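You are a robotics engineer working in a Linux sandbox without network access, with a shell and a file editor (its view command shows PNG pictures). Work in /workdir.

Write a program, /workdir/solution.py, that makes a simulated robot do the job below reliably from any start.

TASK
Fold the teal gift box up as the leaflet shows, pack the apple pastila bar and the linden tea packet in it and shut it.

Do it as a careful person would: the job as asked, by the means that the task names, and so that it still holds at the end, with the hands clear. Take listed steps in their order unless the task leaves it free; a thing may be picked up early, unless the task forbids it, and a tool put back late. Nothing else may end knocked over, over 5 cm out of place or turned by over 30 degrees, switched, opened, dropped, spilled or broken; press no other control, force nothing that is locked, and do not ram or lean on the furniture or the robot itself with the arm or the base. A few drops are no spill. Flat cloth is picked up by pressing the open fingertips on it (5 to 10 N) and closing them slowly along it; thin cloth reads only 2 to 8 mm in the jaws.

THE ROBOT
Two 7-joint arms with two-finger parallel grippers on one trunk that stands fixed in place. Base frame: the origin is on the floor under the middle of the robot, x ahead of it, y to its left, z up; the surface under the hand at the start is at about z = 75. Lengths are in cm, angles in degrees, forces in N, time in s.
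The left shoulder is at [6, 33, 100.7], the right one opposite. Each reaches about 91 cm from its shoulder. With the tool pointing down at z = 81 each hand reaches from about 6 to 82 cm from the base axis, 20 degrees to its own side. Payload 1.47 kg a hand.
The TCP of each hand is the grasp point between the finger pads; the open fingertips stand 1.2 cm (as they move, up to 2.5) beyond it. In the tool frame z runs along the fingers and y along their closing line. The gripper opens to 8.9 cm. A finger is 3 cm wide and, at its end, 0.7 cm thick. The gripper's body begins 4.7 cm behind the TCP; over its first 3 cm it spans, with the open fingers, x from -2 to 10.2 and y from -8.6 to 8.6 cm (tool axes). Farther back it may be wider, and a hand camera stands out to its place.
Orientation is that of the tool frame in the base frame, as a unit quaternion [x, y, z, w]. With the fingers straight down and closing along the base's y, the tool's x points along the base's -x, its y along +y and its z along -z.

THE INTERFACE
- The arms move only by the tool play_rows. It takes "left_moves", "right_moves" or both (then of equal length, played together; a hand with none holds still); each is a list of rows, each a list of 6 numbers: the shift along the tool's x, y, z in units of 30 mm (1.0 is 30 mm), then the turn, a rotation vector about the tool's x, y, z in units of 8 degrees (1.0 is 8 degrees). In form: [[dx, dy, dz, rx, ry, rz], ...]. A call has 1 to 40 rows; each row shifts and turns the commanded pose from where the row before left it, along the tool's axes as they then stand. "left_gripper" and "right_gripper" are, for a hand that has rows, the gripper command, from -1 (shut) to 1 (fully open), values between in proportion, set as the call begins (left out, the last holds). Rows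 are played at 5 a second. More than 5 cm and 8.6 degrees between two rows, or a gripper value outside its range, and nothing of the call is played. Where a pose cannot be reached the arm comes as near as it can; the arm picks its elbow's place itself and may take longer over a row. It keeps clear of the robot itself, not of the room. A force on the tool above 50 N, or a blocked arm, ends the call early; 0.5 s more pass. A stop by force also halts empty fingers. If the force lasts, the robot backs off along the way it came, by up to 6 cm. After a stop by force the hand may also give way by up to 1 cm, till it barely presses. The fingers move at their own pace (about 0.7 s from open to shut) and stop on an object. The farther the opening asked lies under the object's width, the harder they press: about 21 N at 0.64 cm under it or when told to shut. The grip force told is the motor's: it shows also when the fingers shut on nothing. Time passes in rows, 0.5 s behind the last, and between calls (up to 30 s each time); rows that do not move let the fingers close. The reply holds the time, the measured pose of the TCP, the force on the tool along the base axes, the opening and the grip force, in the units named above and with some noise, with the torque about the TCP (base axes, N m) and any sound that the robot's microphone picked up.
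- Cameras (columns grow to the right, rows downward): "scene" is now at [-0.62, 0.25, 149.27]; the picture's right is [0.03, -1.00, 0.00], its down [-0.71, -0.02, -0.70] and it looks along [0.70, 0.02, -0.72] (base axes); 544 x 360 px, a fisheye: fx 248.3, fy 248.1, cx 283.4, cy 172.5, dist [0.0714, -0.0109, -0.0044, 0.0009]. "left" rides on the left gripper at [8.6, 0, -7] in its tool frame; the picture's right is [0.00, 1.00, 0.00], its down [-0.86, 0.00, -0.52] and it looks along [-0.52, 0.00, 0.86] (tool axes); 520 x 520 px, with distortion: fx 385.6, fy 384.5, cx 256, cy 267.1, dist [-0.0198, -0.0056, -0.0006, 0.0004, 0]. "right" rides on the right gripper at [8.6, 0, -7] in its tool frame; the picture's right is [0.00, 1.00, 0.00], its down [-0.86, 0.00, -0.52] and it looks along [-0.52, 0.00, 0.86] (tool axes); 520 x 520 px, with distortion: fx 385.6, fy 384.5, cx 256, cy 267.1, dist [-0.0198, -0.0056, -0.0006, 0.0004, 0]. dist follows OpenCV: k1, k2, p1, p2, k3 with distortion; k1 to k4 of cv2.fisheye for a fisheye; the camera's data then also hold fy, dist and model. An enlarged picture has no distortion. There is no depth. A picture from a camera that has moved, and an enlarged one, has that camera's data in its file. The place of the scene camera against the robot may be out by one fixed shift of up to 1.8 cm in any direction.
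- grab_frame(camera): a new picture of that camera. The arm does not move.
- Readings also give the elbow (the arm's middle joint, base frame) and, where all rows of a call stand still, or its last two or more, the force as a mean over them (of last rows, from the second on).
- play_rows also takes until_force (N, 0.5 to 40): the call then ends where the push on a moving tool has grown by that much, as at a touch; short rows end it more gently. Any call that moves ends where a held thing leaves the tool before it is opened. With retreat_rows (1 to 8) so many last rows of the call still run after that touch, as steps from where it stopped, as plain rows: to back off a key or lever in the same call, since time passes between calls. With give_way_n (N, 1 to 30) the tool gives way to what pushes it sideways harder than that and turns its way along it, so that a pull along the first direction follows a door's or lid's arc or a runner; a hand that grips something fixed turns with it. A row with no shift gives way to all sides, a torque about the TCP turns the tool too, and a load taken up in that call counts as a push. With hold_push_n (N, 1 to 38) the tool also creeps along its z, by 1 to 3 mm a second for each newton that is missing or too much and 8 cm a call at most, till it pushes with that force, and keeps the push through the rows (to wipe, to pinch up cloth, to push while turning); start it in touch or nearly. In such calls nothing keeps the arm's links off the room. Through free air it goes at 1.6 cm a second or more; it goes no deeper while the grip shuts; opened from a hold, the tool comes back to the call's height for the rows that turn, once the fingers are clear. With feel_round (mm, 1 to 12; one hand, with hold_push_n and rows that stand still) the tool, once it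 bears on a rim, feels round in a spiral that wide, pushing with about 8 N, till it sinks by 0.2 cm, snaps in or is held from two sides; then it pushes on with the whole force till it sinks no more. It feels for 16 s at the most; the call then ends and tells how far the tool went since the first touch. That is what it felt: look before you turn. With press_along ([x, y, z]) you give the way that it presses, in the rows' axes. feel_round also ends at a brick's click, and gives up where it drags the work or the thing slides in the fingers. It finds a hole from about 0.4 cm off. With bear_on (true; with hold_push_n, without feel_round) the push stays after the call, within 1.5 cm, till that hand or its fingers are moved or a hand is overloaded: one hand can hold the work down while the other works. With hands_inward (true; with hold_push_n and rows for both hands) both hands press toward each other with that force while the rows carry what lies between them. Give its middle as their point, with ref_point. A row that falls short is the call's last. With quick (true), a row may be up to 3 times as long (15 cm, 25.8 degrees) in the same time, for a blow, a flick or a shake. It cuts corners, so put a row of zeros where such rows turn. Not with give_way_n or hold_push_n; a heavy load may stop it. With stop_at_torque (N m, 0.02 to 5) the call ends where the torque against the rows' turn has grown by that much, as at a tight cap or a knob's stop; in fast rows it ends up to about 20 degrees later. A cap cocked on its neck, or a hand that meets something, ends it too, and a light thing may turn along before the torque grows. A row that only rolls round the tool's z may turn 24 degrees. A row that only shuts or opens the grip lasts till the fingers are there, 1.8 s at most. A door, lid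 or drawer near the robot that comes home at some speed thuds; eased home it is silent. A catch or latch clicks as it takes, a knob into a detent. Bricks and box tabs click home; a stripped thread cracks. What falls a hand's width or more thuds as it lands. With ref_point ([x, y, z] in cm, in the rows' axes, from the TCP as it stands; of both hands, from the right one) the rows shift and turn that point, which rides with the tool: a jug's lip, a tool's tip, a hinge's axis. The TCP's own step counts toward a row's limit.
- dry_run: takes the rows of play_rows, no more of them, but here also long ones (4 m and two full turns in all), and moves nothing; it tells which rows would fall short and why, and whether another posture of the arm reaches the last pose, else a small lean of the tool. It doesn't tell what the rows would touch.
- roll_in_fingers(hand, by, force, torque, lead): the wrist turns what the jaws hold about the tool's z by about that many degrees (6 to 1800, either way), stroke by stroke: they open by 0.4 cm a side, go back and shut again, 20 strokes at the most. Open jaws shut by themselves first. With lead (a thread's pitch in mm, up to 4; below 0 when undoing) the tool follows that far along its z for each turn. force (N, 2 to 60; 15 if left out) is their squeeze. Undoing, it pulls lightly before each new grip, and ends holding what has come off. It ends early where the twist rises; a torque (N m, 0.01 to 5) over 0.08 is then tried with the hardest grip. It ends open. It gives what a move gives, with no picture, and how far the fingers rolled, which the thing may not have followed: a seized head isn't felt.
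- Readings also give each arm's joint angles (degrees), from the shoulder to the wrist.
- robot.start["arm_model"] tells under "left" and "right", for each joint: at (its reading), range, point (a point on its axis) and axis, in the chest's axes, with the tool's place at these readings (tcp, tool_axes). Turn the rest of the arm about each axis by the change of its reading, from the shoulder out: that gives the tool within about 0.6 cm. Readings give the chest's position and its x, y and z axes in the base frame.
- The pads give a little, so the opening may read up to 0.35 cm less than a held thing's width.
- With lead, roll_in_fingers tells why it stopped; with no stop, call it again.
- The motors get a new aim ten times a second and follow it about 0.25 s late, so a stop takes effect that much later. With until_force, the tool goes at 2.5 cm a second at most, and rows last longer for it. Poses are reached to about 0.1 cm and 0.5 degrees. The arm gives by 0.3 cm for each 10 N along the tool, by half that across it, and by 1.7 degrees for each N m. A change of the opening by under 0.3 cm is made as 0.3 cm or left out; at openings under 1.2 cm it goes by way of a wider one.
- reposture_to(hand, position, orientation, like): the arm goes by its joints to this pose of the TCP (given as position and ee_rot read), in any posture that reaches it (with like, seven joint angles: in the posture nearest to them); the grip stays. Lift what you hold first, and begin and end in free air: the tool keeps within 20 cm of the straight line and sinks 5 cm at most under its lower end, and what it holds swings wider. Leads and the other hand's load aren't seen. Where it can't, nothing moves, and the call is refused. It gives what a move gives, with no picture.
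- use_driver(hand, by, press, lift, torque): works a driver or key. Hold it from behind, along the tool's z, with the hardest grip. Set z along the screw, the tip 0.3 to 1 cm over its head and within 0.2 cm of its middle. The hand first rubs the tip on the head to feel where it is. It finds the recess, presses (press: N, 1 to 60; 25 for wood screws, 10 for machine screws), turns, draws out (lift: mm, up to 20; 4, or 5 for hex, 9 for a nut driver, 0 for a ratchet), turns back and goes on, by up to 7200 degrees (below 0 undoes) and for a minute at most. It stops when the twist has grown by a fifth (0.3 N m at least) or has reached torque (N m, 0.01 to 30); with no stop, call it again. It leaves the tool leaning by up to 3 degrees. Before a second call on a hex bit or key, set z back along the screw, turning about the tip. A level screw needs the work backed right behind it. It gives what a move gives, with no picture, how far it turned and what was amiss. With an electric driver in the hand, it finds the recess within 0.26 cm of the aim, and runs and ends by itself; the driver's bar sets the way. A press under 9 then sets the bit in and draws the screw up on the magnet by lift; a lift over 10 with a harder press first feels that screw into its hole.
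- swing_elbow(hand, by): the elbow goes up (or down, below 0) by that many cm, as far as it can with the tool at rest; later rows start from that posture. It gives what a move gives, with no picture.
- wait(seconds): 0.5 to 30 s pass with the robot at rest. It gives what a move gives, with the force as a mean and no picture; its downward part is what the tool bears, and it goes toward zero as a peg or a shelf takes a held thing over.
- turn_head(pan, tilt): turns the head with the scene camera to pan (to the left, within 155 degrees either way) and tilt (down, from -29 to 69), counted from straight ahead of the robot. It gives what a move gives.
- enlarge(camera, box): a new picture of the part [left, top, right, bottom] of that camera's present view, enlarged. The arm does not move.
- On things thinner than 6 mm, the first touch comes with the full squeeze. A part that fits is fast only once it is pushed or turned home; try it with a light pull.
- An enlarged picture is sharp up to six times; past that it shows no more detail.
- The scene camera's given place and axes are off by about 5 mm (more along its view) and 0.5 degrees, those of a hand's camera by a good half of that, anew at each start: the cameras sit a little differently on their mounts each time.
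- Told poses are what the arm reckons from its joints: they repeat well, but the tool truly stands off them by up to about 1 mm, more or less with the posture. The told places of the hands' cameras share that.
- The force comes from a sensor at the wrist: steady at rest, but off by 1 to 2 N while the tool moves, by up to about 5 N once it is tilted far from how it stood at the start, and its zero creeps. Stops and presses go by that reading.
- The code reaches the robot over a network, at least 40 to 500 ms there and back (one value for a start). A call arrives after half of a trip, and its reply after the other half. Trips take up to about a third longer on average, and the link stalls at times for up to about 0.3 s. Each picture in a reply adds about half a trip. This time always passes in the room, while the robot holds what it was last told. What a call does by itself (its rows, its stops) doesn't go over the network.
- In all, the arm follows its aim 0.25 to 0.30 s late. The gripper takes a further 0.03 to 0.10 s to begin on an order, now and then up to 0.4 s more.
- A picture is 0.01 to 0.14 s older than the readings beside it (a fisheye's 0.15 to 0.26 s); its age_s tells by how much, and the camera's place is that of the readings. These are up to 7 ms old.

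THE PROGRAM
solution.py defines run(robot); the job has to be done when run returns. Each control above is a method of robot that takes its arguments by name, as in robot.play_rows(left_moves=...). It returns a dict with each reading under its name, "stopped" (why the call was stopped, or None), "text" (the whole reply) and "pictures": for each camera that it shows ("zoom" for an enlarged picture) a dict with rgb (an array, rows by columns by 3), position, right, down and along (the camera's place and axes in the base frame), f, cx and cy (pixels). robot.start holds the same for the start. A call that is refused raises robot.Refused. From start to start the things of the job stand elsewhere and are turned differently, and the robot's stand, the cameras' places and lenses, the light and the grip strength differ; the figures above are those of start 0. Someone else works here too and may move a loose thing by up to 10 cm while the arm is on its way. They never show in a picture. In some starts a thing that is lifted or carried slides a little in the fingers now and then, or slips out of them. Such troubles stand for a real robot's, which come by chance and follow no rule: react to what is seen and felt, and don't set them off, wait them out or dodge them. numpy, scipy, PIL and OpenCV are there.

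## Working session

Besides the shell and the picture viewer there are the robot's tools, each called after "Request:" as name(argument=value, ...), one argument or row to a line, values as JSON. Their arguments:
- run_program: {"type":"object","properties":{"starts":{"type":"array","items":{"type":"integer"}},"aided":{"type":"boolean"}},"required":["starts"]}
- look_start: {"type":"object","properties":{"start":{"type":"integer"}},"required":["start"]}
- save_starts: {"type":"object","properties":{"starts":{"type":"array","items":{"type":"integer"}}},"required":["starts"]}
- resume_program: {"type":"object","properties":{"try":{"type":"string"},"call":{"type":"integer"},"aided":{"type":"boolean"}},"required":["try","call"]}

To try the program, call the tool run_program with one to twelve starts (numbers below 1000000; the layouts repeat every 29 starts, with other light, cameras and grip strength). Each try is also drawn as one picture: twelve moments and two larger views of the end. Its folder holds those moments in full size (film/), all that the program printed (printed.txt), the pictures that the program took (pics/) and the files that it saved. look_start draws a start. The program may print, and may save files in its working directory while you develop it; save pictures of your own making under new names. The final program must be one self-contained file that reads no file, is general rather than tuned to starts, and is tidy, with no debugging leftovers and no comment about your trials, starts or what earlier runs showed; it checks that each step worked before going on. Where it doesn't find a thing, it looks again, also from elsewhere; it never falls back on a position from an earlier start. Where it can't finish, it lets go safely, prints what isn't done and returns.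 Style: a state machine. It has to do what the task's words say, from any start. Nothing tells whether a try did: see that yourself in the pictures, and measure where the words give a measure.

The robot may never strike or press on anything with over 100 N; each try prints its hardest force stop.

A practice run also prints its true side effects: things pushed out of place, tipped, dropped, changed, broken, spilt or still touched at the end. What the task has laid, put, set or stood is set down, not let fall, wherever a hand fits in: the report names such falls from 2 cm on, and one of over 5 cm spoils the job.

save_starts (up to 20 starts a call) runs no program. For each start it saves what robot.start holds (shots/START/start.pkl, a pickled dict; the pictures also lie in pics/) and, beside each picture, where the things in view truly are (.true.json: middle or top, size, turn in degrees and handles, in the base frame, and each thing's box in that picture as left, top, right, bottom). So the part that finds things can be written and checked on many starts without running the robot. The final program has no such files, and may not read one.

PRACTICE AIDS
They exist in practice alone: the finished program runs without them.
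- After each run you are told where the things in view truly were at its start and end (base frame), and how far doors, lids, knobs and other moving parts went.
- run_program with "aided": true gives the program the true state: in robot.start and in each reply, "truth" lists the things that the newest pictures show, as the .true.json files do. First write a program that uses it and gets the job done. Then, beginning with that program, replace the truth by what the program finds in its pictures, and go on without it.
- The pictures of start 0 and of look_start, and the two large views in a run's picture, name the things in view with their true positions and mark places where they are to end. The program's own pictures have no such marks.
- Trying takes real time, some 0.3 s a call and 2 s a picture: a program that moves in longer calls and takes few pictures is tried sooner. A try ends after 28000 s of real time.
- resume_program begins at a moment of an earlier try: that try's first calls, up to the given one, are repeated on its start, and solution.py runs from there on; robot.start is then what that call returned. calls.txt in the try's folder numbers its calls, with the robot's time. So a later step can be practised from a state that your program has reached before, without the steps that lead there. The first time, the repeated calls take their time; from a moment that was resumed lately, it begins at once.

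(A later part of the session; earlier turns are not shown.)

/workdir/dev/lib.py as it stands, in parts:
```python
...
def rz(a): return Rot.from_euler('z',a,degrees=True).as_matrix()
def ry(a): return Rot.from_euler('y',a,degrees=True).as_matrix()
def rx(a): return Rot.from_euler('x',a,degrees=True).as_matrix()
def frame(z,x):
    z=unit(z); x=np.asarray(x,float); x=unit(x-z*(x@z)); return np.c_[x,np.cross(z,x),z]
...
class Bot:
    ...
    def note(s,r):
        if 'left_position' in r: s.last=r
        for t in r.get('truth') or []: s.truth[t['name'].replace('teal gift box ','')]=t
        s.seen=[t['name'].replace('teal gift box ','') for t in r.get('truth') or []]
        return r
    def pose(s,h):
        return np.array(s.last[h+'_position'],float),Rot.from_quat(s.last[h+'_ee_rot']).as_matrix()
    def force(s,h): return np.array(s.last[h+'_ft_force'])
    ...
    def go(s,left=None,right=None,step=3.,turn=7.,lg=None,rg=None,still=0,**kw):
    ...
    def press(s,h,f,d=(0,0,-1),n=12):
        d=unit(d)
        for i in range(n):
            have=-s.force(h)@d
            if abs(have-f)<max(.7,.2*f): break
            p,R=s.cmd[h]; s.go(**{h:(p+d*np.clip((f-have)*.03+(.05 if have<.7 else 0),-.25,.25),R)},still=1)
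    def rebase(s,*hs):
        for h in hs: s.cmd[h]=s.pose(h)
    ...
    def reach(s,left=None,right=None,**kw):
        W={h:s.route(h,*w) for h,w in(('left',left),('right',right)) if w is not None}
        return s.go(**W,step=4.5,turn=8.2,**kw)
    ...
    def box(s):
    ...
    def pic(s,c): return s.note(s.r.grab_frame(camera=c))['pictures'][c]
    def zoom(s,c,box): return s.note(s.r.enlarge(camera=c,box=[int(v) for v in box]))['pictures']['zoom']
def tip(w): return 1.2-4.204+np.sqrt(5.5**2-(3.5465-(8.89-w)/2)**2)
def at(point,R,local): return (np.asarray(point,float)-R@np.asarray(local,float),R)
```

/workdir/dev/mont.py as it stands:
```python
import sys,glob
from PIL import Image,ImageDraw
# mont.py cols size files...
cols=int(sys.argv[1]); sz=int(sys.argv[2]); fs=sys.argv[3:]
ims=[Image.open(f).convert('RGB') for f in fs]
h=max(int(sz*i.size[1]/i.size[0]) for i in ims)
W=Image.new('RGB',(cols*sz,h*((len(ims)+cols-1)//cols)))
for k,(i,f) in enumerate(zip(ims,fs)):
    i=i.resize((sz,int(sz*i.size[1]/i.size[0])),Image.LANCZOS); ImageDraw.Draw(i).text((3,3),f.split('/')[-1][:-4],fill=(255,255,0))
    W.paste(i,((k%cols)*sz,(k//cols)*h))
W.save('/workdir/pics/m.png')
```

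Request:
run_program(
  starts=[5],
)

```text
start 5: the program ran to its end; ended at 33 s after 20 calls; force stops 0; side effects: none; picture: runs/017_start5/film.png
truly, at the start (base frame, cm): teal gift box middle [49.0, -1.4, 75.1], turned -69.0 degrees; apple pastila bar middle [53.2, 32.0, 75.9], turned -88.0 degrees; teal gift box inside top [49.4, -1.3, 75.3], turned -69.0 degrees; linden tea packet middle [51.8, -35.9, 75.9], turned 99.0 degrees; teal gift box right front ear middle [45.1, -14.6, 75.1], turned to -0.0 degrees (shut 90.0, open 0.0); teal gift box right inner wall middle [55.9, -19.0, 75.1], turned to 0.0 degrees (shut 90.0, open 0.0); teal gift box right wall top middle [54.7, -15.8, 75.1], turned to 0.0 degrees (shut 90.0, open 0.0); teal gift box right outer wall middle [53.4, -12.6, 75.1], turned to -0.0 degrees (shut 90.0, open 0.0); teal gift box left inner wall middle [42.1, 16.2, 75.1], turned to 0.0 degrees (shut 90.0, open 0.0); teal gift box left wall top middle [43.3, 13.0, 75.1], turned to 0.0 degrees (shut 90.0, open 0.0); teal gift box left outer wall middle [44.6, 9.8, 75.1], turned to -0.0 degrees (shut 90.0, open 0.0); teal gift box front wall middle [41.1, -4.5, 75.1], turned to 0.0 degrees (shut 90.0, open 0.0); teal gift box left back ear middle [52.9, 11.8, 75.1], turned to 0.0 degrees (shut 90.0, open 0.0); teal gift box left front ear middle [37.2, 5.7, 75.1], turned to -0.0 degrees (shut 90.0, open 0.0); teal gift box right back ear middle [60.8, -8.4, 75.1], turned to 0.0 degrees (shut 90.0, open 0.0); teal gift box left lid wing middle [61.1, 14.1, 75.1], turned to 0.0 degrees (shut 90.0, open 0.0)
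truly, at the end (base frame, cm): teal gift box middle [49.0, -1.4, 75.1], turned -69.0 degrees; apple pastila bar middle [53.2, 32.0, 75.9], turned -88.0 degrees; teal gift box inside top [49.4, -1.3, 75.3], turned -69.0 degrees; linden tea packet middle [51.8, -35.9, 75.9], turned 99.0 degrees; teal gift box front wall middle [41.1, -4.5, 75.1], turned to 0.0 degrees (shut 90.0, open 0.0); teal gift box right front ear middle [45.1, -14.6, 75.1], turned to -0.0 degrees (shut 90.0, open 0.0); teal gift box left front ear middle [37.2, 5.7, 75.1], turned to -0.0 degrees (shut 90.0, open 0.0); teal gift box left outer wall middle [44.6, 9.8, 75.1], turned to -0.0 degrees (shut 90.0, open 0.0); teal gift box right inner wall middle [55.9, -19.0, 75.1], turned to 0.0 degrees (shut 90.0, open 0.0); teal gift box back wall middle [57.0, 1.7, 75.1], turned to -0.0 degrees (shut 90.0, open 0.0); teal gift box right wall top middle [54.7, -15.8, 75.1], turned to 0.0 degrees (shut 90.0, open 0.0); teal gift box right outer wall middle [53.4, -12.6, 75.1], turned to -0.0 degrees (shut 90.0, open 0.0); teal gift box left wall top middle [43.3, 13.0, 75.1], turned to 0.0 degrees (shut 90.0, open 0.0); teal gift box left back ear middle [52.9, 11.8, 75.1], turned to 0.0 degrees (shut 90.0, open 0.0); teal gift box right back ear middle [60.8, -8.4, 75.1], turned to 0.0 degrees (shut 90.0, open 0.0); teal gift box left inner wall middle [42.1, 16.2, 75.1], turned to 0.0 degrees (shut 90.0, open 0.0)
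truly, parts that move: teal gift box right front ear turns from 90 (shut) to 0 (open) degrees: -0 at the start, -0 to -0 on the way, -0 at the end; teal gift box right inner wall turns from 90 (shut) to 0 (open) degrees: 0 at the start, 0 to 0 on the way, 0 at the end; teal gift box right wall top turns from 90 (shut) to 0 (open) degrees: 0 at the start, 0 to 0 on the way, 0 at the end; teal gift box right outer wall turns from 90 (shut) to 0 (open) degrees: -0 at the start, -0 to -0 on the way, -0 at the end; teal gift box left inner wall turns from 90 (shut) to 0 (open) degrees: 0 at the start, 0 to 0 on the way, 0 at the end; teal gift box left wall top turns from 90 (shut) to 0 (open) degrees: 0 at the start, 0 to 0 on the way, 0 at the end; teal gift box left outer wall turns from 90 (shut) to 0 (open) degrees: -0 at the start, -0 to -0 on the way, -0 at the end; teal gift box front wall turns from 90 (shut) to 0 (open) degrees: 0 at the start, 0 to 0 on the way, 0 at the end
(array([ 44.5 , -27.06,  82.06]), array([[ 0., -1., -0.],
       [-1., -0., -0.],
       [-0.,  0., -1.]])) 0.0
(array([ 44.49, -27.06,  82.06]), array([[ 0., -1., -0.],
       [-1., -0., -0.],
       [-0.,  0., -1.]])) 3.99
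(array([ 44.5 , -27.06,  82.06]), array([[ 0., -1., -0.],
       [-1., -0., -0.],
       [-0.,  0., -1.]])) 8.89
0.5 [-0.01 -0.07  0.5 ] [-0.2  0.2  0.2] 8.89 0.0
0.3 [ 0.   -0.07  0.3 ] [-0.3  0.   1.1] 8.89 0.0
0.2 [-0.05 -0.08  0.25] [-1.2  0.2  2.7] 8.93 0.1
0.1 [-0.09 -0.05  0.14] [-2.  -0.2  3.5] 8.93 0.7
0 [-0.08 -0.05  0.1 ] [-1.9 -0.3  3.4] 8.97 0.8
-0.2 [-0.09 -0.   -0.14] [-1.9 -0.5  3.3] 9.01 1.2
-0.4 [-0.12 -0.   -0.3 ] [-2.5  0.7  4.6] 8.97 0.3
-0.6 [-0.15 -0.01 -0.44] [-3.4  0.7  5.5] 8.93 0.0
```

```bash
cd /workdir; d=$(ls -d runs/*/ | tail -1); python3 dev/mont.py 3 500 $d/pics/*zoom.png
```

```text
(no output)
```

View /workdir/pics/m.png

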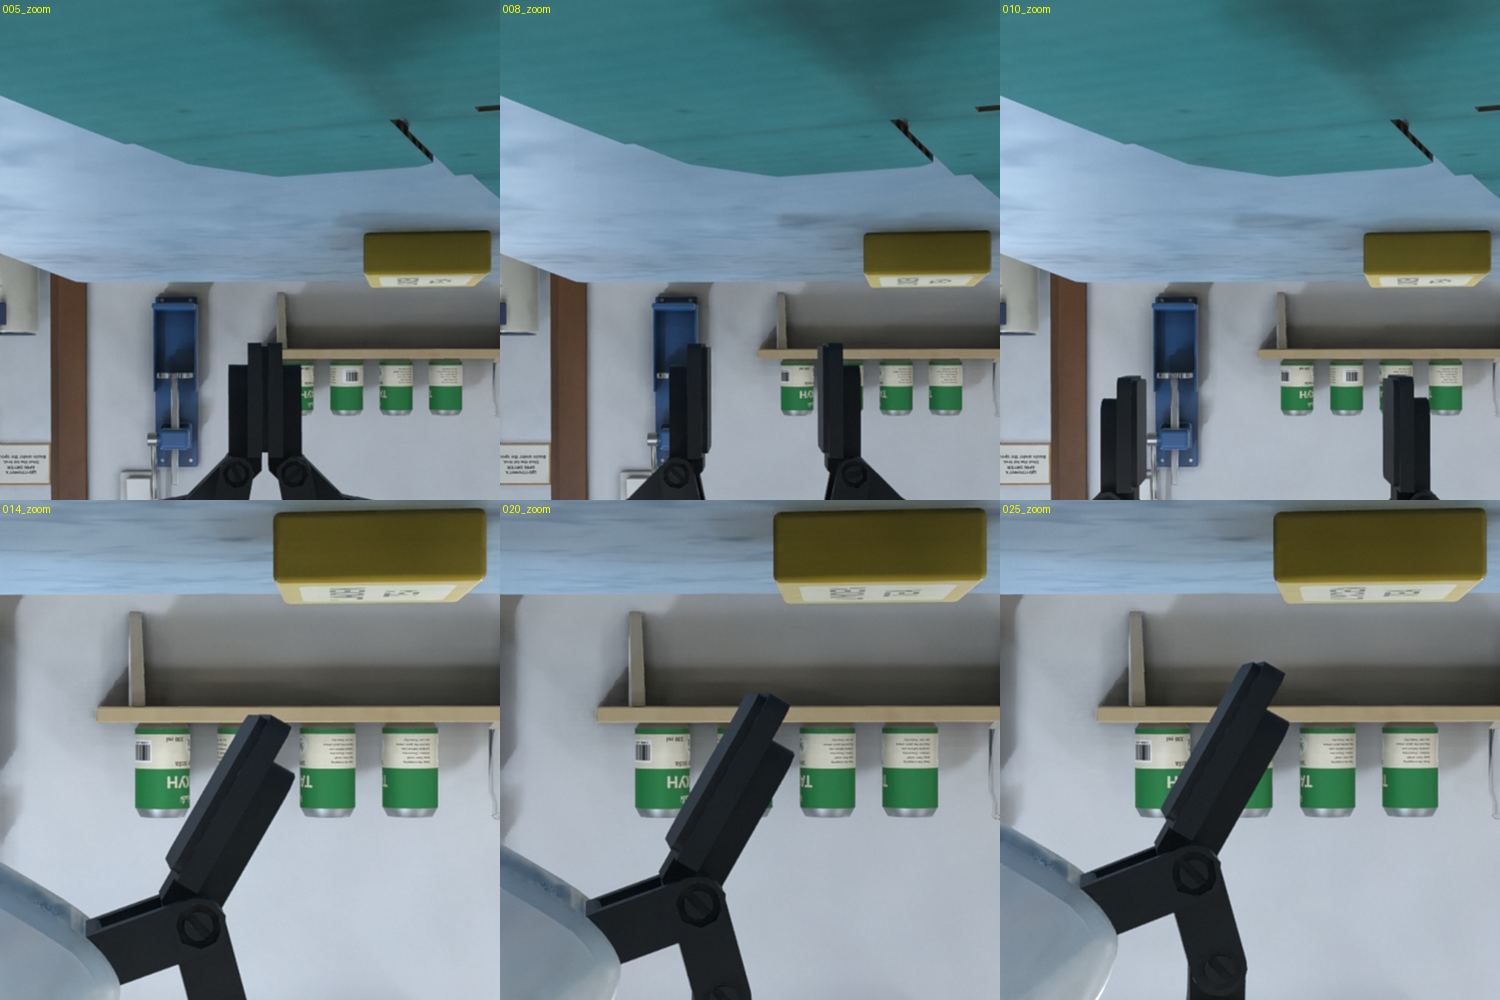

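```bash
cd /workdir; cat > solution.py <<'E'
import sys,os
sys.path.insert(0,'/workdir/dev')
from lib import *
def run(robot):
    b=Bot(robot); F=[0,4.445,1.2]
    P=np.array([40,-27,75.]); RR=lambda a:rz(-90)@rx(a)@frame([0,0,-1],[1,0,0])
    for z in (-.6,-1.0,-1.5,1):
        b.go(right=at(P+[0,0,z],RR(30),F),step=.2,still=2); p,R=b.pose('right'); print(z,(p+R@F-P).round(2),b.force('right'),b.last['right_gripper_width'],b.last['right_grasp_force'])
        b.zoom('left',[130,190,270,330])
E
```

```text
(no output)
```

Request:
resume_program(
  try="runs/017_start5",
  call=19,
)

```text
start 5: the program ran to its end; ended at 41 s after 8 calls; force stops 0; side effects: none; picture: runs/018_start5/film.png
truly, at the start (base frame, cm): teal gift box middle [49.0, -1.4, 75.1], turned -69.0 degrees; apple pastila bar middle [53.2, 32.0, 75.9], turned -88.0 degrees; teal gift box inside top [49.4, -1.3, 75.3], turned -69.0 degrees; linden tea packet middle [51.8, -35.9, 75.9], turned 99.0 degrees; teal gift box right front ear middle [45.1, -14.6, 75.1], turned to -0.0 degrees (shut 90.0, open 0.0); teal gift box right inner wall middle [55.9, -19.0, 75.1], turned to 0.0 degrees (shut 90.0, open 0.0); teal gift box right wall top middle [54.7, -15.8, 75.1], turned to 0.0 degrees (shut 90.0, open 0.0); teal gift box right outer wall middle [53.4, -12.6, 75.1], turned to -0.0 degrees (shut 90.0, open 0.0); teal gift box left inner wall middle [42.1, 16.2, 75.1], turned to 0.0 degrees (shut 90.0, open 0.0); teal gift box left wall top middle [43.3, 13.0, 75.1], turned to 0.0 degrees (shut 90.0, open 0.0); teal gift box left outer wall middle [44.6, 9.8, 75.1], turned to -0.0 degrees (shut 90.0, open 0.0); teal gift box front wall middle [41.1, -4.5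, 75.1], turned to 0.0 degrees (shut 90.0, open 0.0); teal gift box left back ear middle [52.9, 11.8, 75.1], turned to 0.0 degrees (shut 90.0, open 0.0); teal gift box left front ear middle [37.2, 5.7, 75.1], turned to -0.0 degrees (shut 90.0, open 0.0); teal gift box right back ear middle [60.8, -8.4, 75.1], turned to 0.0 degrees (shut 90.0, open 0.0); teal gift box left lid wing middle [61.1, 14.1, 75.1], turned to 0.0 degrees (shut 90.0, open 0.0)
truly, at the end (base frame, cm): teal gift box middle [49.0, -1.4, 75.1], turned -69.0 degrees; apple pastila bar middle [53.2, 32.0, 75.9], turned -88.0 degrees; teal gift box inside top [49.4, -1.3, 75.3], turned -69.0 degrees; linden tea packet middle [51.8, -35.9, 75.9], turned 99.0 degrees; teal gift box front wall middle [41.1, -4.5, 75.1], turned to 0.0 degrees (shut 90.0, open 0.0); teal gift box right front ear middle [45.1, -14.6, 75.1], turned to -0.0 degrees (shut 90.0, open 0.0); teal gift box left front ear middle [37.2, 5.7, 75.1], turned to -0.0 degrees (shut 90.0, open 0.0); teal gift box left outer wall middle [44.6, 9.8, 75.1], turned to -0.0 degrees (shut 90.0, open 0.0); teal gift box right inner wall middle [55.9, -19.0, 75.1], turned to 0.0 degrees (shut 90.0, open 0.0); teal gift box back wall middle [57.0, 1.7, 75.1], turned to -0.0 degrees (shut 90.0, open 0.0); teal gift box right outer wall middle [53.4, -12.6, 75.1], turned to -0.0 degrees (shut 90.0, open 0.0); teal gift box right wall top middle [54.7, -15.8, 75.1], turned to 0.0 degrees (shut 90.0, open 0.0); teal gift box left wall top middle [43.3, 13.0, 75.1], turned to 0.0 degrees (shut 90.0, open 0.0); teal gift box left back ear middle [52.9, 11.8, 75.1], turned to 0.0 degrees (shut 90.0, open 0.0); teal gift box right back ear middle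 [60.8, -8.4, 75.1], turned to 0.0 degrees (shut 90.0, open 0.0); teal gift box left inner wall middle [42.1, 16.2, 75.1], turned to 0.0 degrees (shut 90.0, open 0.0)
truly, parts that move: teal gift box right front ear turns from 90 (shut) to 0 (open) degrees: -0 at the start, -0 to -0 on the way, -0 at the end; teal gift box right inner wall turns from 90 (shut) to 0 (open) degrees: 0 at the start, 0 to 0 on the way, 0 at the end; teal gift box right wall top turns from 90 (shut) to 0 (open) degrees: 0 at the start, 0 to 0 on the way, 0 at the end; teal gift box right outer wall turns from 90 (shut) to 0 (open) degrees: -0 at the start, -0 to -0 on the way, -0 at the end; teal gift box left inner wall turns from 90 (shut) to 0 (open) degrees: 0 at the start, 0 to 0 on the way, 0 at the end; teal gift box left wall top turns from 90 (shut) to 0 (open) degrees: 0 at the start, 0 to 0 on the way, 0 at the end; teal gift box left outer wall turns from 90 (shut) to 0 (open) degrees: -0 at the start, -0 to -0 on the way, -0 at the end; teal gift box front wall turns from 90 (shut) to 0 (open) degrees: 0 at the start, 0 to 0 on the way, 0 at the end
-0.6 [-0.11 -0.   -0.58] [-5.7  1.  11.3] 8.89 0.0
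-1.0 [-0.27  0.   -0.81] [-8.9  0.1 14.8] 8.82 0.1
-1.5 [-0.29 -0.03 -1.3 ] [-9.2 -0.4 15.2] 8.63 0.1
1 [ 0.12 -0.01  0.93] [-0.3  0.1  0.2] 8.89 0.0
```

```bash
cd /workdir; d=$(ls -d runs/*/ | tail -1); python3 dev/mont.py 4 400 $(ls $d/pics/*zoom.png | tail -4); python3 -c "
from PIL import Image
i=Image.open('pics/m.png').rotate(180); i.point(lambda v:int(255*(v/255)**.6)).save('pics/m.png')"
```

```text
(no output)
```

View /workdir/pics/m.png

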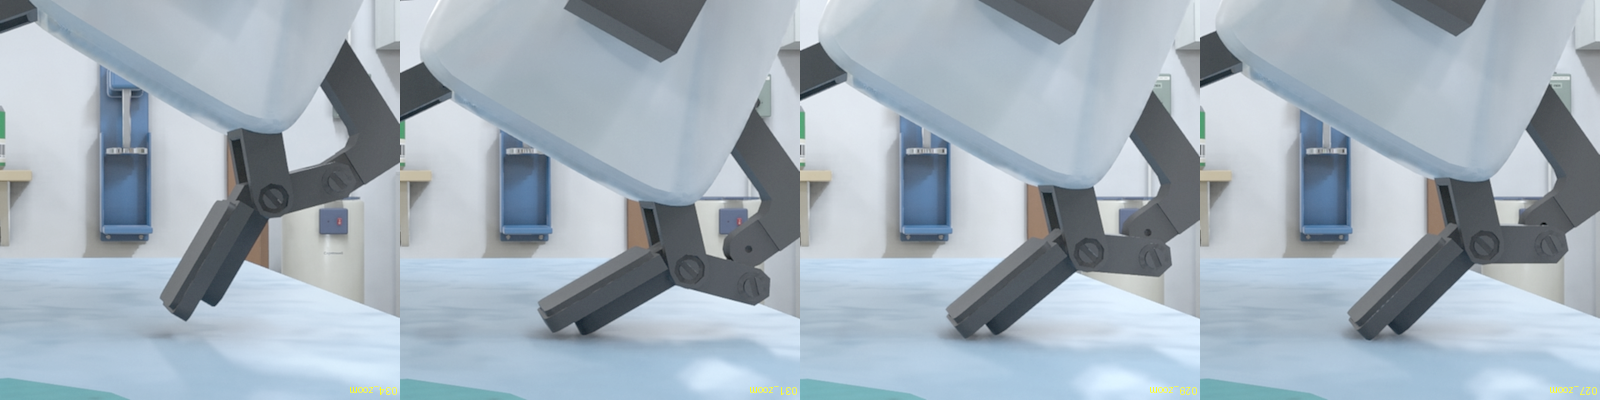

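```bash
cd /workdir
cat > solution.py <<'E'
import sys,os
sys.path.insert(0,'/workdir/dev')
from lib import *
def run(robot):
    b=Bot(robot); c,B=b.box(); W=lambda *p:c+B@np.array(p,float)
    FR=[0,-4.445,1.2]; FL=[0,-4.445,1.2]
    RR=lambda a:B@ry(a)@frame([0,0,-1],[0,-1,0]); RL=lambda a:B@ry(-a)@frame([0,0,-1],[0,1,0])
    print(B.T@RR(0)@FR,B.T@RL(0)@FL)
    def mv(x,z,a,**k): b.go(left=at(W(-x,0,z+dz[0]),RL(a),FL),right=at(W(x,0,z+dz[1]),RR(a),FR),**k)
    def st(t):
        g=lambda h:(B.T@np.array(b.last.get(h+'_mean force',b.last[h+'_ft_force'])))[[0,2]].round(1)
        print(t,g('left'),g('right'),b.truth['teal gift box']['centre'][2],b.truth['teal gift box']['tilt'],[[b.truth.get(s+n,{}).get('now') for n in(' outer wall',' wall top',' inner wall')] for s in('left','right')])
    dz=[0,0]
    b.reach(left=at(W(-23,0,10),RL(5),FL),right=at(W(23,0,10),RR(5),FR),lg=1,rg=1)
    mv(23,1,5,step=2,still=2); b.rebase('left','right')
    mv(23,.15,5,step=.3); b.press('left',1.5); b.press('right',1.5); b.pic('scene'); st('down')
    dz=[(b.cmd[h][0]+b.cmd[h][1]@FR)[2]-75 for h in('left','right')]; print(dz)
    x=22.1
    while True:
        mv(x,0,5,step=.2,still=2); st(x)
        if (B.T@b.force('right'))[0]>5 or x<21.5: break
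        x-=.1
    L=x-8.83
    for a in (4,8,12,16,20,30,40,50,60,70):
        t=np.radians(a); mv(8.83+L*np.cos(t),L*np.sin(t),5+a*.3,step=.3,still=3); st(a)
        L-=np.clip((5-(B.T@b.force('right'))[0])*.015,-.1,.1)
    b.zoom('scene',[270,150,430,270])
    mv(24,L*np.sin(t),25,step=1,still=3); st('rel'); b.note(robot.wait(seconds=10)); st('rel')
E
```

```text
(no output)
```

Request:
run_program(
  starts=[5],
  aided=true,
)

```text
start 5: the program ran to its end; ended at 70 s after 31 calls; force stops 0; side effects: none; picture: runs/019_start5/film.png
truly, at the start (base frame, cm): teal gift box middle [49.0, -1.4, 75.1], turned -69.0 degrees; apple pastila bar middle [53.2, 32.0, 75.9], turned -88.0 degrees; teal gift box inside top [49.4, -1.3, 75.3], turned -69.0 degrees; linden tea packet middle [51.8, -35.9, 75.9], turned 99.0 degrees; teal gift box right front ear middle [45.1, -14.6, 75.1], turned to -0.0 degrees (shut 90.0, open 0.0); teal gift box right inner wall middle [55.9, -19.0, 75.1], turned to 0.0 degrees (shut 90.0, open 0.0); teal gift box right wall top middle [54.7, -15.8, 75.1], turned to 0.0 degrees (shut 90.0, open 0.0); teal gift box right outer wall middle [53.4, -12.6, 75.1], turned to -0.0 degrees (shut 90.0, open 0.0); teal gift box left inner wall middle [42.1, 16.2, 75.1], turned to 0.0 degrees (shut 90.0, open 0.0); teal gift box left wall top middle [43.3, 13.0, 75.1], turned to 0.0 degrees (shut 90.0, open 0.0); teal gift box left outer wall middle [44.6, 9.8, 75.1], turned to -0.0 degrees (shut 90.0, open 0.0); teal gift box front wall middle [41.1, -4.5, 75.1], turned to 0.0 degrees (shut 90.0, open 0.0); teal gift box left back ear middle [52.9, 11.8, 75.1], turned to 0.0 degrees (shut 90.0, open 0.0);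 teal gift box left front ear middle [37.2, 5.7, 75.1], turned to -0.0 degrees (shut 90.0, open 0.0); teal gift box right back ear middle [60.8, -8.4, 75.1], turned to 0.0 degrees (shut 90.0, open 0.0); teal gift box left lid wing middle [61.1, 14.1, 75.1], turned to 0.0 degrees (shut 90.0, open 0.0)
truly, at the end (base frame, cm): teal gift box middle [48.9, -1.2, 75.2], turned -69.0 degrees; apple pastila bar middle [53.2, 32.0, 75.9], turned -88.0 degrees; teal gift box inside top [49.3, -1.1, 75.3], turned -69.0 degrees; linden tea packet middle [51.8, -35.9, 75.9], turned 99.0 degrees; teal gift box left inner wall middle [42.1, 16.4, 75.2], turned to 0.2 degrees (shut 90.0, open 0.0); teal gift box right inner wall middle [55.7, -18.9, 75.2], turned to 0.0 degrees (shut 90.0, open 0.0); teal gift box left wall top middle [43.4, 13.2, 75.2], turned to 0.0 degrees (shut 90.0, open 0.0); teal gift box right wall top middle [54.5, -15.7, 75.2], turned to -0.2 degrees (shut 90.0, open 0.0); teal gift box left outer wall middle [44.6, 10.0, 75.2], turned to 0.4 degrees (shut 90.0, open 0.0); teal gift box right outer wall middle [53.2, -12.4, 75.2], turned to 0.1 degrees (shut 90.0, open 0.0); teal gift box left front ear middle [37.2, 5.9, 75.2], turned to 0.2 degrees (shut 90.0, open 0.0); teal gift box left back ear middle [52.9, 11.9, 75.2], turned to 0.1 degrees (shut 90.0, open 0.0); teal gift box right back ear middle [60.7, -8.4, 75.2], turned to 0.0 degrees (shut 90.0, open 0.0); teal gift box right front ear middle [45.0, -14.4, 75.2], turned to 0.1 degrees (shut 90.0, open 0.0); teal gift box right lid wing middle [68.3, -4.5, 75.2], turned to 0.0 degrees (shut 90.0, open 0.0); teal gift box left lid wing middle [61.2, 14.2, 75.2], turned to 0.1 degrees (shut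 90.0, open 0.0)
truly, parts that move: teal gift box right front ear turns from 90 (shut) to 0 (open) degrees: -0 at the start, -0 to 0.1 on the way, 0.1 at the end; teal gift box right inner wall turns from 90 (shut) to 0 (open) degrees: 0 at the start, 0 to 9.8 on the way, 0 at the end; teal gift box right wall top turns from 90 (shut) to 0 (open) degrees: 0 at the start, -0.2 to 10.4 on the way, -0.2 at the end; teal gift box right outer wall turns from 90 (shut) to 0 (open) degrees: -0 at the start, -0 to 9.4 on the way, 0.1 at the end; teal gift box left inner wall turns from 90 (shut) to 0 (open) degrees: 0 at the start, 0 to 9.7 on the way, 0.2 at the end; teal gift box left wall top turns from 90 (shut) to 0 (open) degrees: 0 at the start, 0 to 10.2 on the way, 0 at the end; teal gift box left outer wall turns from 90 (shut) to 0 (open) degrees: -0 at the start, -0 to 9.2 on the way, 0.4 at the end; teal gift box front wall turns from 90 (shut) to 0 (open) degrees: 0 at the start, 0 to 0 on the way, 0 at the end
[ 4.44 -0.   -1.2 ] [-4.44  0.   -1.2 ]
down [0.6 1.6] [-0.3  1. ] 75.1 0 [[-0.0, 0.0, 0.0], [-0.0, 0.0, 0.0]]
[np.float64(-0.042999999999992156), np.float64(0.020000000000010232)]
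22.1 [-0.4  1.3] [1.  2.2] 75.1 0 [[-0.0, 0.0, 0.0], [-0.0, 0.0, 0.0]]
22.0 [-2.   3.4] [0.5 1.2] 75.1 0 [[-0.0, 0.0, 0.0], [-0.0, 0.0, 0.0]]
21.9 [-0.7  1.4] [1. 2.] 75.2 0 [[0.0, -0.0, -0.0], [0.0, -0.0, -0.0]]
21.799999999999997 [-2.4  3.4] [2.5 1. ] 75.2 0 [[-0.0, -0.0, -0.0], [0.0, 0.0, 0.0]]
21.699999999999996 [-3.8  2.4] [4.  0.3] 75.2 0 [[0.0, 0.0, -0.0], [0.0, 0.0, 0.0]]
21.599999999999994 [-5.5  3. ] [5.3 0.2] 75.2 0 [[0.0, 0.0, 0.0], [0.0, 0.0, 0.0]]
4 [-5.3  0.2] [5.2 0.4] 75.2 0 [[0.9, 2.1, 2.0], [0.9, 2.8, 2.7]]
8 [-4.4  0.6] [4.6 0.6] 75.2 0 [[2.5, 4.7, 4.5], [2.6, 5.1, 4.9]]
12 [-3.8  0.4] [3.5 0.5] 75.1 0 [[4.6, 6.8, 6.4], [4.7, 7.1, 6.8]]
16 [-3.8  0.5] [3.3 0.5] 75.1 0 [[7.0, 8.5, 8.0], [7.3, 8.7, 8.2]]
20 [-3.1  0.6] [2.6 0.4] 75.2 0 [[9.2, 10.2, 9.7], [9.4, 10.4, 9.8]]
30 [0. 0.] [-0.1 -0.1] 75.2 0 [[0.4, 0.0, 0.2], [0.1, -0.2, 0.0]]
40 [0.1 0.2] [ 0. -0.] 75.2 0 [[0.4, 0.0, 0.2], [0.1, -0.2, 0.0]]
50 [0.  0.1] [ 0.  -0.1] 75.2 0 [[0.4, 0.0, 0.2], [0.1, -0.2, 0.0]]
60 [-0.3  0.1] [ 0. -0.] 75.2 0 [[0.4, 0.0, 0.2], [0.1, -0.2, 0.0]]
70 [-0.1  0.4] [ 0.2 -0.1] 75.2 0 [[0.4, 0.0, 0.2], [0.1, -0.2, 0.0]]
rel [0.2 0.2] [ 0.2 -0. ] 75.2 0 [[0.4, 0.0, 0.2], [0.1, -0.2, 0.0]]
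rel [0.3 0.3] [0.1 0. ] 75.2 0 [[0.4, 0.0, 0.2], [0.1, -0.2, 0.0]]
```

```bash
cd /workdir; tail -14 runs/019_start5/calls.txt | tr '\n' ';'; cat > solution.py <<'E'
import sys,os
sys.path.insert(0,'/workdir/dev')
from lib import *
def run(robot):
    b=Bot(robot); b.pic('scene'); c,B=b.box(); W=lambda *p:c+B@np.array(p,float)
    FR=[0,-4.445,1.2]
    RR=lambda a:B@ry(a)@frame([0,0,-1],[0,-1,0]); RL=lambda a:B@ry(-a)@frame([0,0,-1],[0,1,0])
    P={h:B.T@(b.cmd[h][0]+b.cmd[h][1]@FR-c) for h in('left','right')}; print(P)
    def mv(dx,dz,a,**k): b.go(left=at(W(*(P['left']+[dx,0,dz])),RL(a),FR),right=at(W(*(P['right']+[-dx,0,dz])),RR(a),FR),**k)
    def st(t):
        g=lambda h:(B.T@np.array(b.last.get(h+'_mean force',b.last[h+'_ft_force'])))[[0,2]].round(1)
        print(t,g('left'),g('right'),b.truth['teal gift box']['centre'][2],*[b.truth.get(s+n,{}).get('now') for s in('left','right') for n in(' outer wall',' wall top',' inner wall')])
    for dx,dz in ((.4,.6),(.9,1.3),(1.5,2),(2.2,2.7),(3,3.4),(4,4),(5,4.5),(6,5),(7,5.3),(6,5),(5,4.5),(4,4),(3,3.4),(2,2.5),(0,2)):
        mv(dx,dz,10,step=.2,still=3); st((dx,dz))
    b.note(robot.wait(seconds=10)); st('rel')
    b.zoom('scene',[270,150,430,270])
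E
```

```text
18 31.0 s play_rows;19 33.0 s play_rows;20 35.1 s play_rows;21 37.2 s play_rows;22 39.2 s play_rows;23 41.3 s play_rows;24 44.2 s play_rows;25 47.0 s play_rows;26 49.9 s play_rows;27 52.7 s play_rows;28 55.6 s play_rows;29 55.7 s enlarge;30 59.2 s play_rows;31 69.8 s wait;
```

Request:
resume_program(
  try="runs/019_start5",
  call=23,
  aided=true,
)

```text
start 5: the program ran to its end; ended at 89 s after 18 calls; force stops 0; side effects: none; picture: runs/020_start5/film.png
truly, at the start (base frame, cm): teal gift box middle [49.0, -1.4, 75.1], turned -69.0 degrees; apple pastila bar middle [53.2, 32.0, 75.9], turned -88.0 degrees; teal gift box inside top [49.4, -1.3, 75.3], turned -69.0 degrees; linden tea packet middle [51.8, -35.9, 75.9], turned 99.0 degrees; teal gift box right front ear middle [45.1, -14.6, 75.1], turned to -0.0 degrees (shut 90.0, open 0.0); teal gift box right inner wall middle [55.9, -19.0, 75.1], turned to 0.0 degrees (shut 90.0, open 0.0); teal gift box right wall top middle [54.7, -15.8, 75.1], turned to 0.0 degrees (shut 90.0, open 0.0); teal gift box right outer wall middle [53.4, -12.6, 75.1], turned to -0.0 degrees (shut 90.0, open 0.0); teal gift box left inner wall middle [42.1, 16.2, 75.1], turned to 0.0 degrees (shut 90.0, open 0.0); teal gift box left wall top middle [43.3, 13.0, 75.1], turned to 0.0 degrees (shut 90.0, open 0.0); teal gift box left outer wall middle [44.6, 9.8, 75.1], turned to -0.0 degrees (shut 90.0, open 0.0); teal gift box front wall middle [41.1, -4.5, 75.1], turned to 0.0 degrees (shut 90.0, open 0.0); teal gift box left back ear middle [52.9, 11.8, 75.1], turned to 0.0 degrees (shut 90.0, open 0.0); teal gift box left front ear middle [37.2, 5.7, 75.1], turned to -0.0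 degrees (shut 90.0, open 0.0); teal gift box right back ear middle [60.8, -8.4, 75.1], turned to 0.0 degrees (shut 90.0, open 0.0); teal gift box left lid wing middle [61.1, 14.1, 75.1], turned to 0.0 degrees (shut 90.0, open 0.0)
truly, at the end (base frame, cm): teal gift box middle [49.1, -1.6, 75.2], turned -68.0 degrees; apple pastila bar middle [53.2, 32.0, 75.9], turned -88.0 degrees; teal gift box inside top [49.5, -1.4, 75.3], turned -68.0 degrees; linden tea packet middle [51.8, -35.9, 75.9], turned 99.0 degrees; teal gift box right wall top middle [54.9, -16.0, 75.2], turned to 2.2 degrees (shut 90.0, open 0.0); teal gift box left wall top middle [43.3, 12.8, 75.2], turned to 1.9 degrees (shut 90.0, open 0.0); teal gift box left inner wall middle [42.1, 16.0, 75.2], turned to -1.5 degrees (shut 90.0, open 0.0); teal gift box right inner wall middle [56.1, -19.1, 75.2], turned to -1.5 degrees (shut 90.0, open 0.0); teal gift box right outer wall middle [53.6, -12.7, 75.2], turned to -0.0 degrees (shut 90.0, open 0.0); teal gift box left outer wall middle [44.6, 9.6, 75.2], turned to 0.1 degrees (shut 90.0, open 0.0); teal gift box right front ear middle [45.3, -14.8, 75.2], turned to -0.0 degrees (shut 90.0, open 0.0); teal gift box right back ear middle [61.0, -8.5, 75.2], turned to -0.0 degrees (shut 90.0, open 0.0); teal gift box left back ear middle [52.9, 11.6, 75.2], turned to 0.0 degrees (shut 90.0, open 0.0); teal gift box left front ear middle [37.3, 5.4, 75.2], turned to 0.0 degrees (shut 90.0, open 0.0); teal gift box left lid wing middle [61.1, 14.0, 75.2], turned to 0.0 degrees (shut 90.0, open 0.0); teal gift box right lid wing middle [68.6, -4.6, 75.2], turned to -0.0 degrees (shut 90.0, open 0.0)
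truly, parts that move: teal gift box right front ear turns from 90 (shut) to 0 (open) degrees: -0 at the start, -0 to -0 on the way, -0 at the end; teal gift box right inner wall turns from 90 (shut) to 0 (open) degrees: 0 at the start, -1.5 to 14.5 on the way, -1.5 at the end; teal gift box right wall top turns from 90 (shut) to 0 (open) degrees: 0 at the start, 0 to 16.6 on the way, 2.2 at the end; teal gift box right outer wall turns from 90 (shut) to 0 (open) degrees: -0 at the start, -0 to 11 on the way, -0 at the end; teal gift box left inner wall turns from 90 (shut) to 0 (open) degrees: 0 at the start, -1.5 to 14.6 on the way, -1.5 at the end; teal gift box left wall top turns from 90 (shut) to 0 (open) degrees: 0 at the start, 0 to 16.5 on the way, 1.9 at the end; teal gift box left outer wall turns from 90 (shut) to 0 (open) degrees: -0 at the start, -0 to 10.3 on the way, 0.1 at the end; teal gift box front wall turns from 90 (shut) to 0 (open) degrees: 0 at the start, 0 to 0 on the way, 0 at the end
{'left': array([-20.94,  -0.03,   4.33]), 'right': array([20.94, -0.08,  4.44])}
(0.4, 0.6) [-4.   1.3] [3.6 1. ] 75.1 9.2 13.2 12.7 10.1 13.2 12.6
(0.9, 1.3) [-3.5  1.2] [3.2 1.2] 75.1 10.3 16.5 14.6 11.0 16.6 14.5
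(1.5, 2) [-0.1  0.1] [-0.2  0.1] 75.2 0.1 1.9 -1.5 -0.0 2.2 -1.5
(2.2, 2.7) [-0.1  0.3] [-0.1 -0. ] 75.2 0.1 1.9 -1.5 -0.0 2.2 -1.5
(3, 3.4) [-0.4  0.2] [-0.1  0. ] 75.2 0.1 1.9 -1.5 -0.0 2.2 -1.5
(4, 4) [0. 0.] [-0.1  0. ] 75.2 0.1 1.9 -1.5 -0.0 2.2 -1.5
(5, 4.5) [-0.2  0.1] [-0.2  0.2] 75.2 0.1 1.9 -1.5 -0.0 2.2 -1.5
(6, 5) [0.1 0.4] [0.  0.1] 75.2 0.1 1.9 -1.5 -0.0 2.2 -1.5
(7, 5.3) [0.1 0.3] [-0.   0.2] 75.2 0.1 1.9 -1.5 -0.0 2.2 -1.5
(6, 5) [0.4 0.3] [-0.  0.] 75.2 0.1 1.9 -1.5 -0.0 2.2 -1.5
(5, 4.5) [0.2 0.1] [-0.2  0.1] 75.2 0.1 1.9 -1.5 -0.0 2.2 -1.5
(4, 4) [0.1 0.3] [0.  0.2] 75.2 0.1 1.9 -1.5 -0.0 2.2 -1.5
(3, 3.4) [0.1 0.2] [-0.2  0.1] 75.2 0.1 1.9 -1.5 -0.0 2.2 -1.5
(2, 2.5) [-0.2  0.4] [-0.2  0.1] 75.2 0.1 1.9 -1.5 -0.0 2.2 -1.5
(0, 2) [0.1 0.2] [-0.1  0.2] 75.2 0.1 1.9 -1.5 -0.0 2.2 -1.5
rel [0.3 0.2] [-0.1  0.2] 75.2 0.1 1.9 -1.5 -0.0 2.2 -1.5
```

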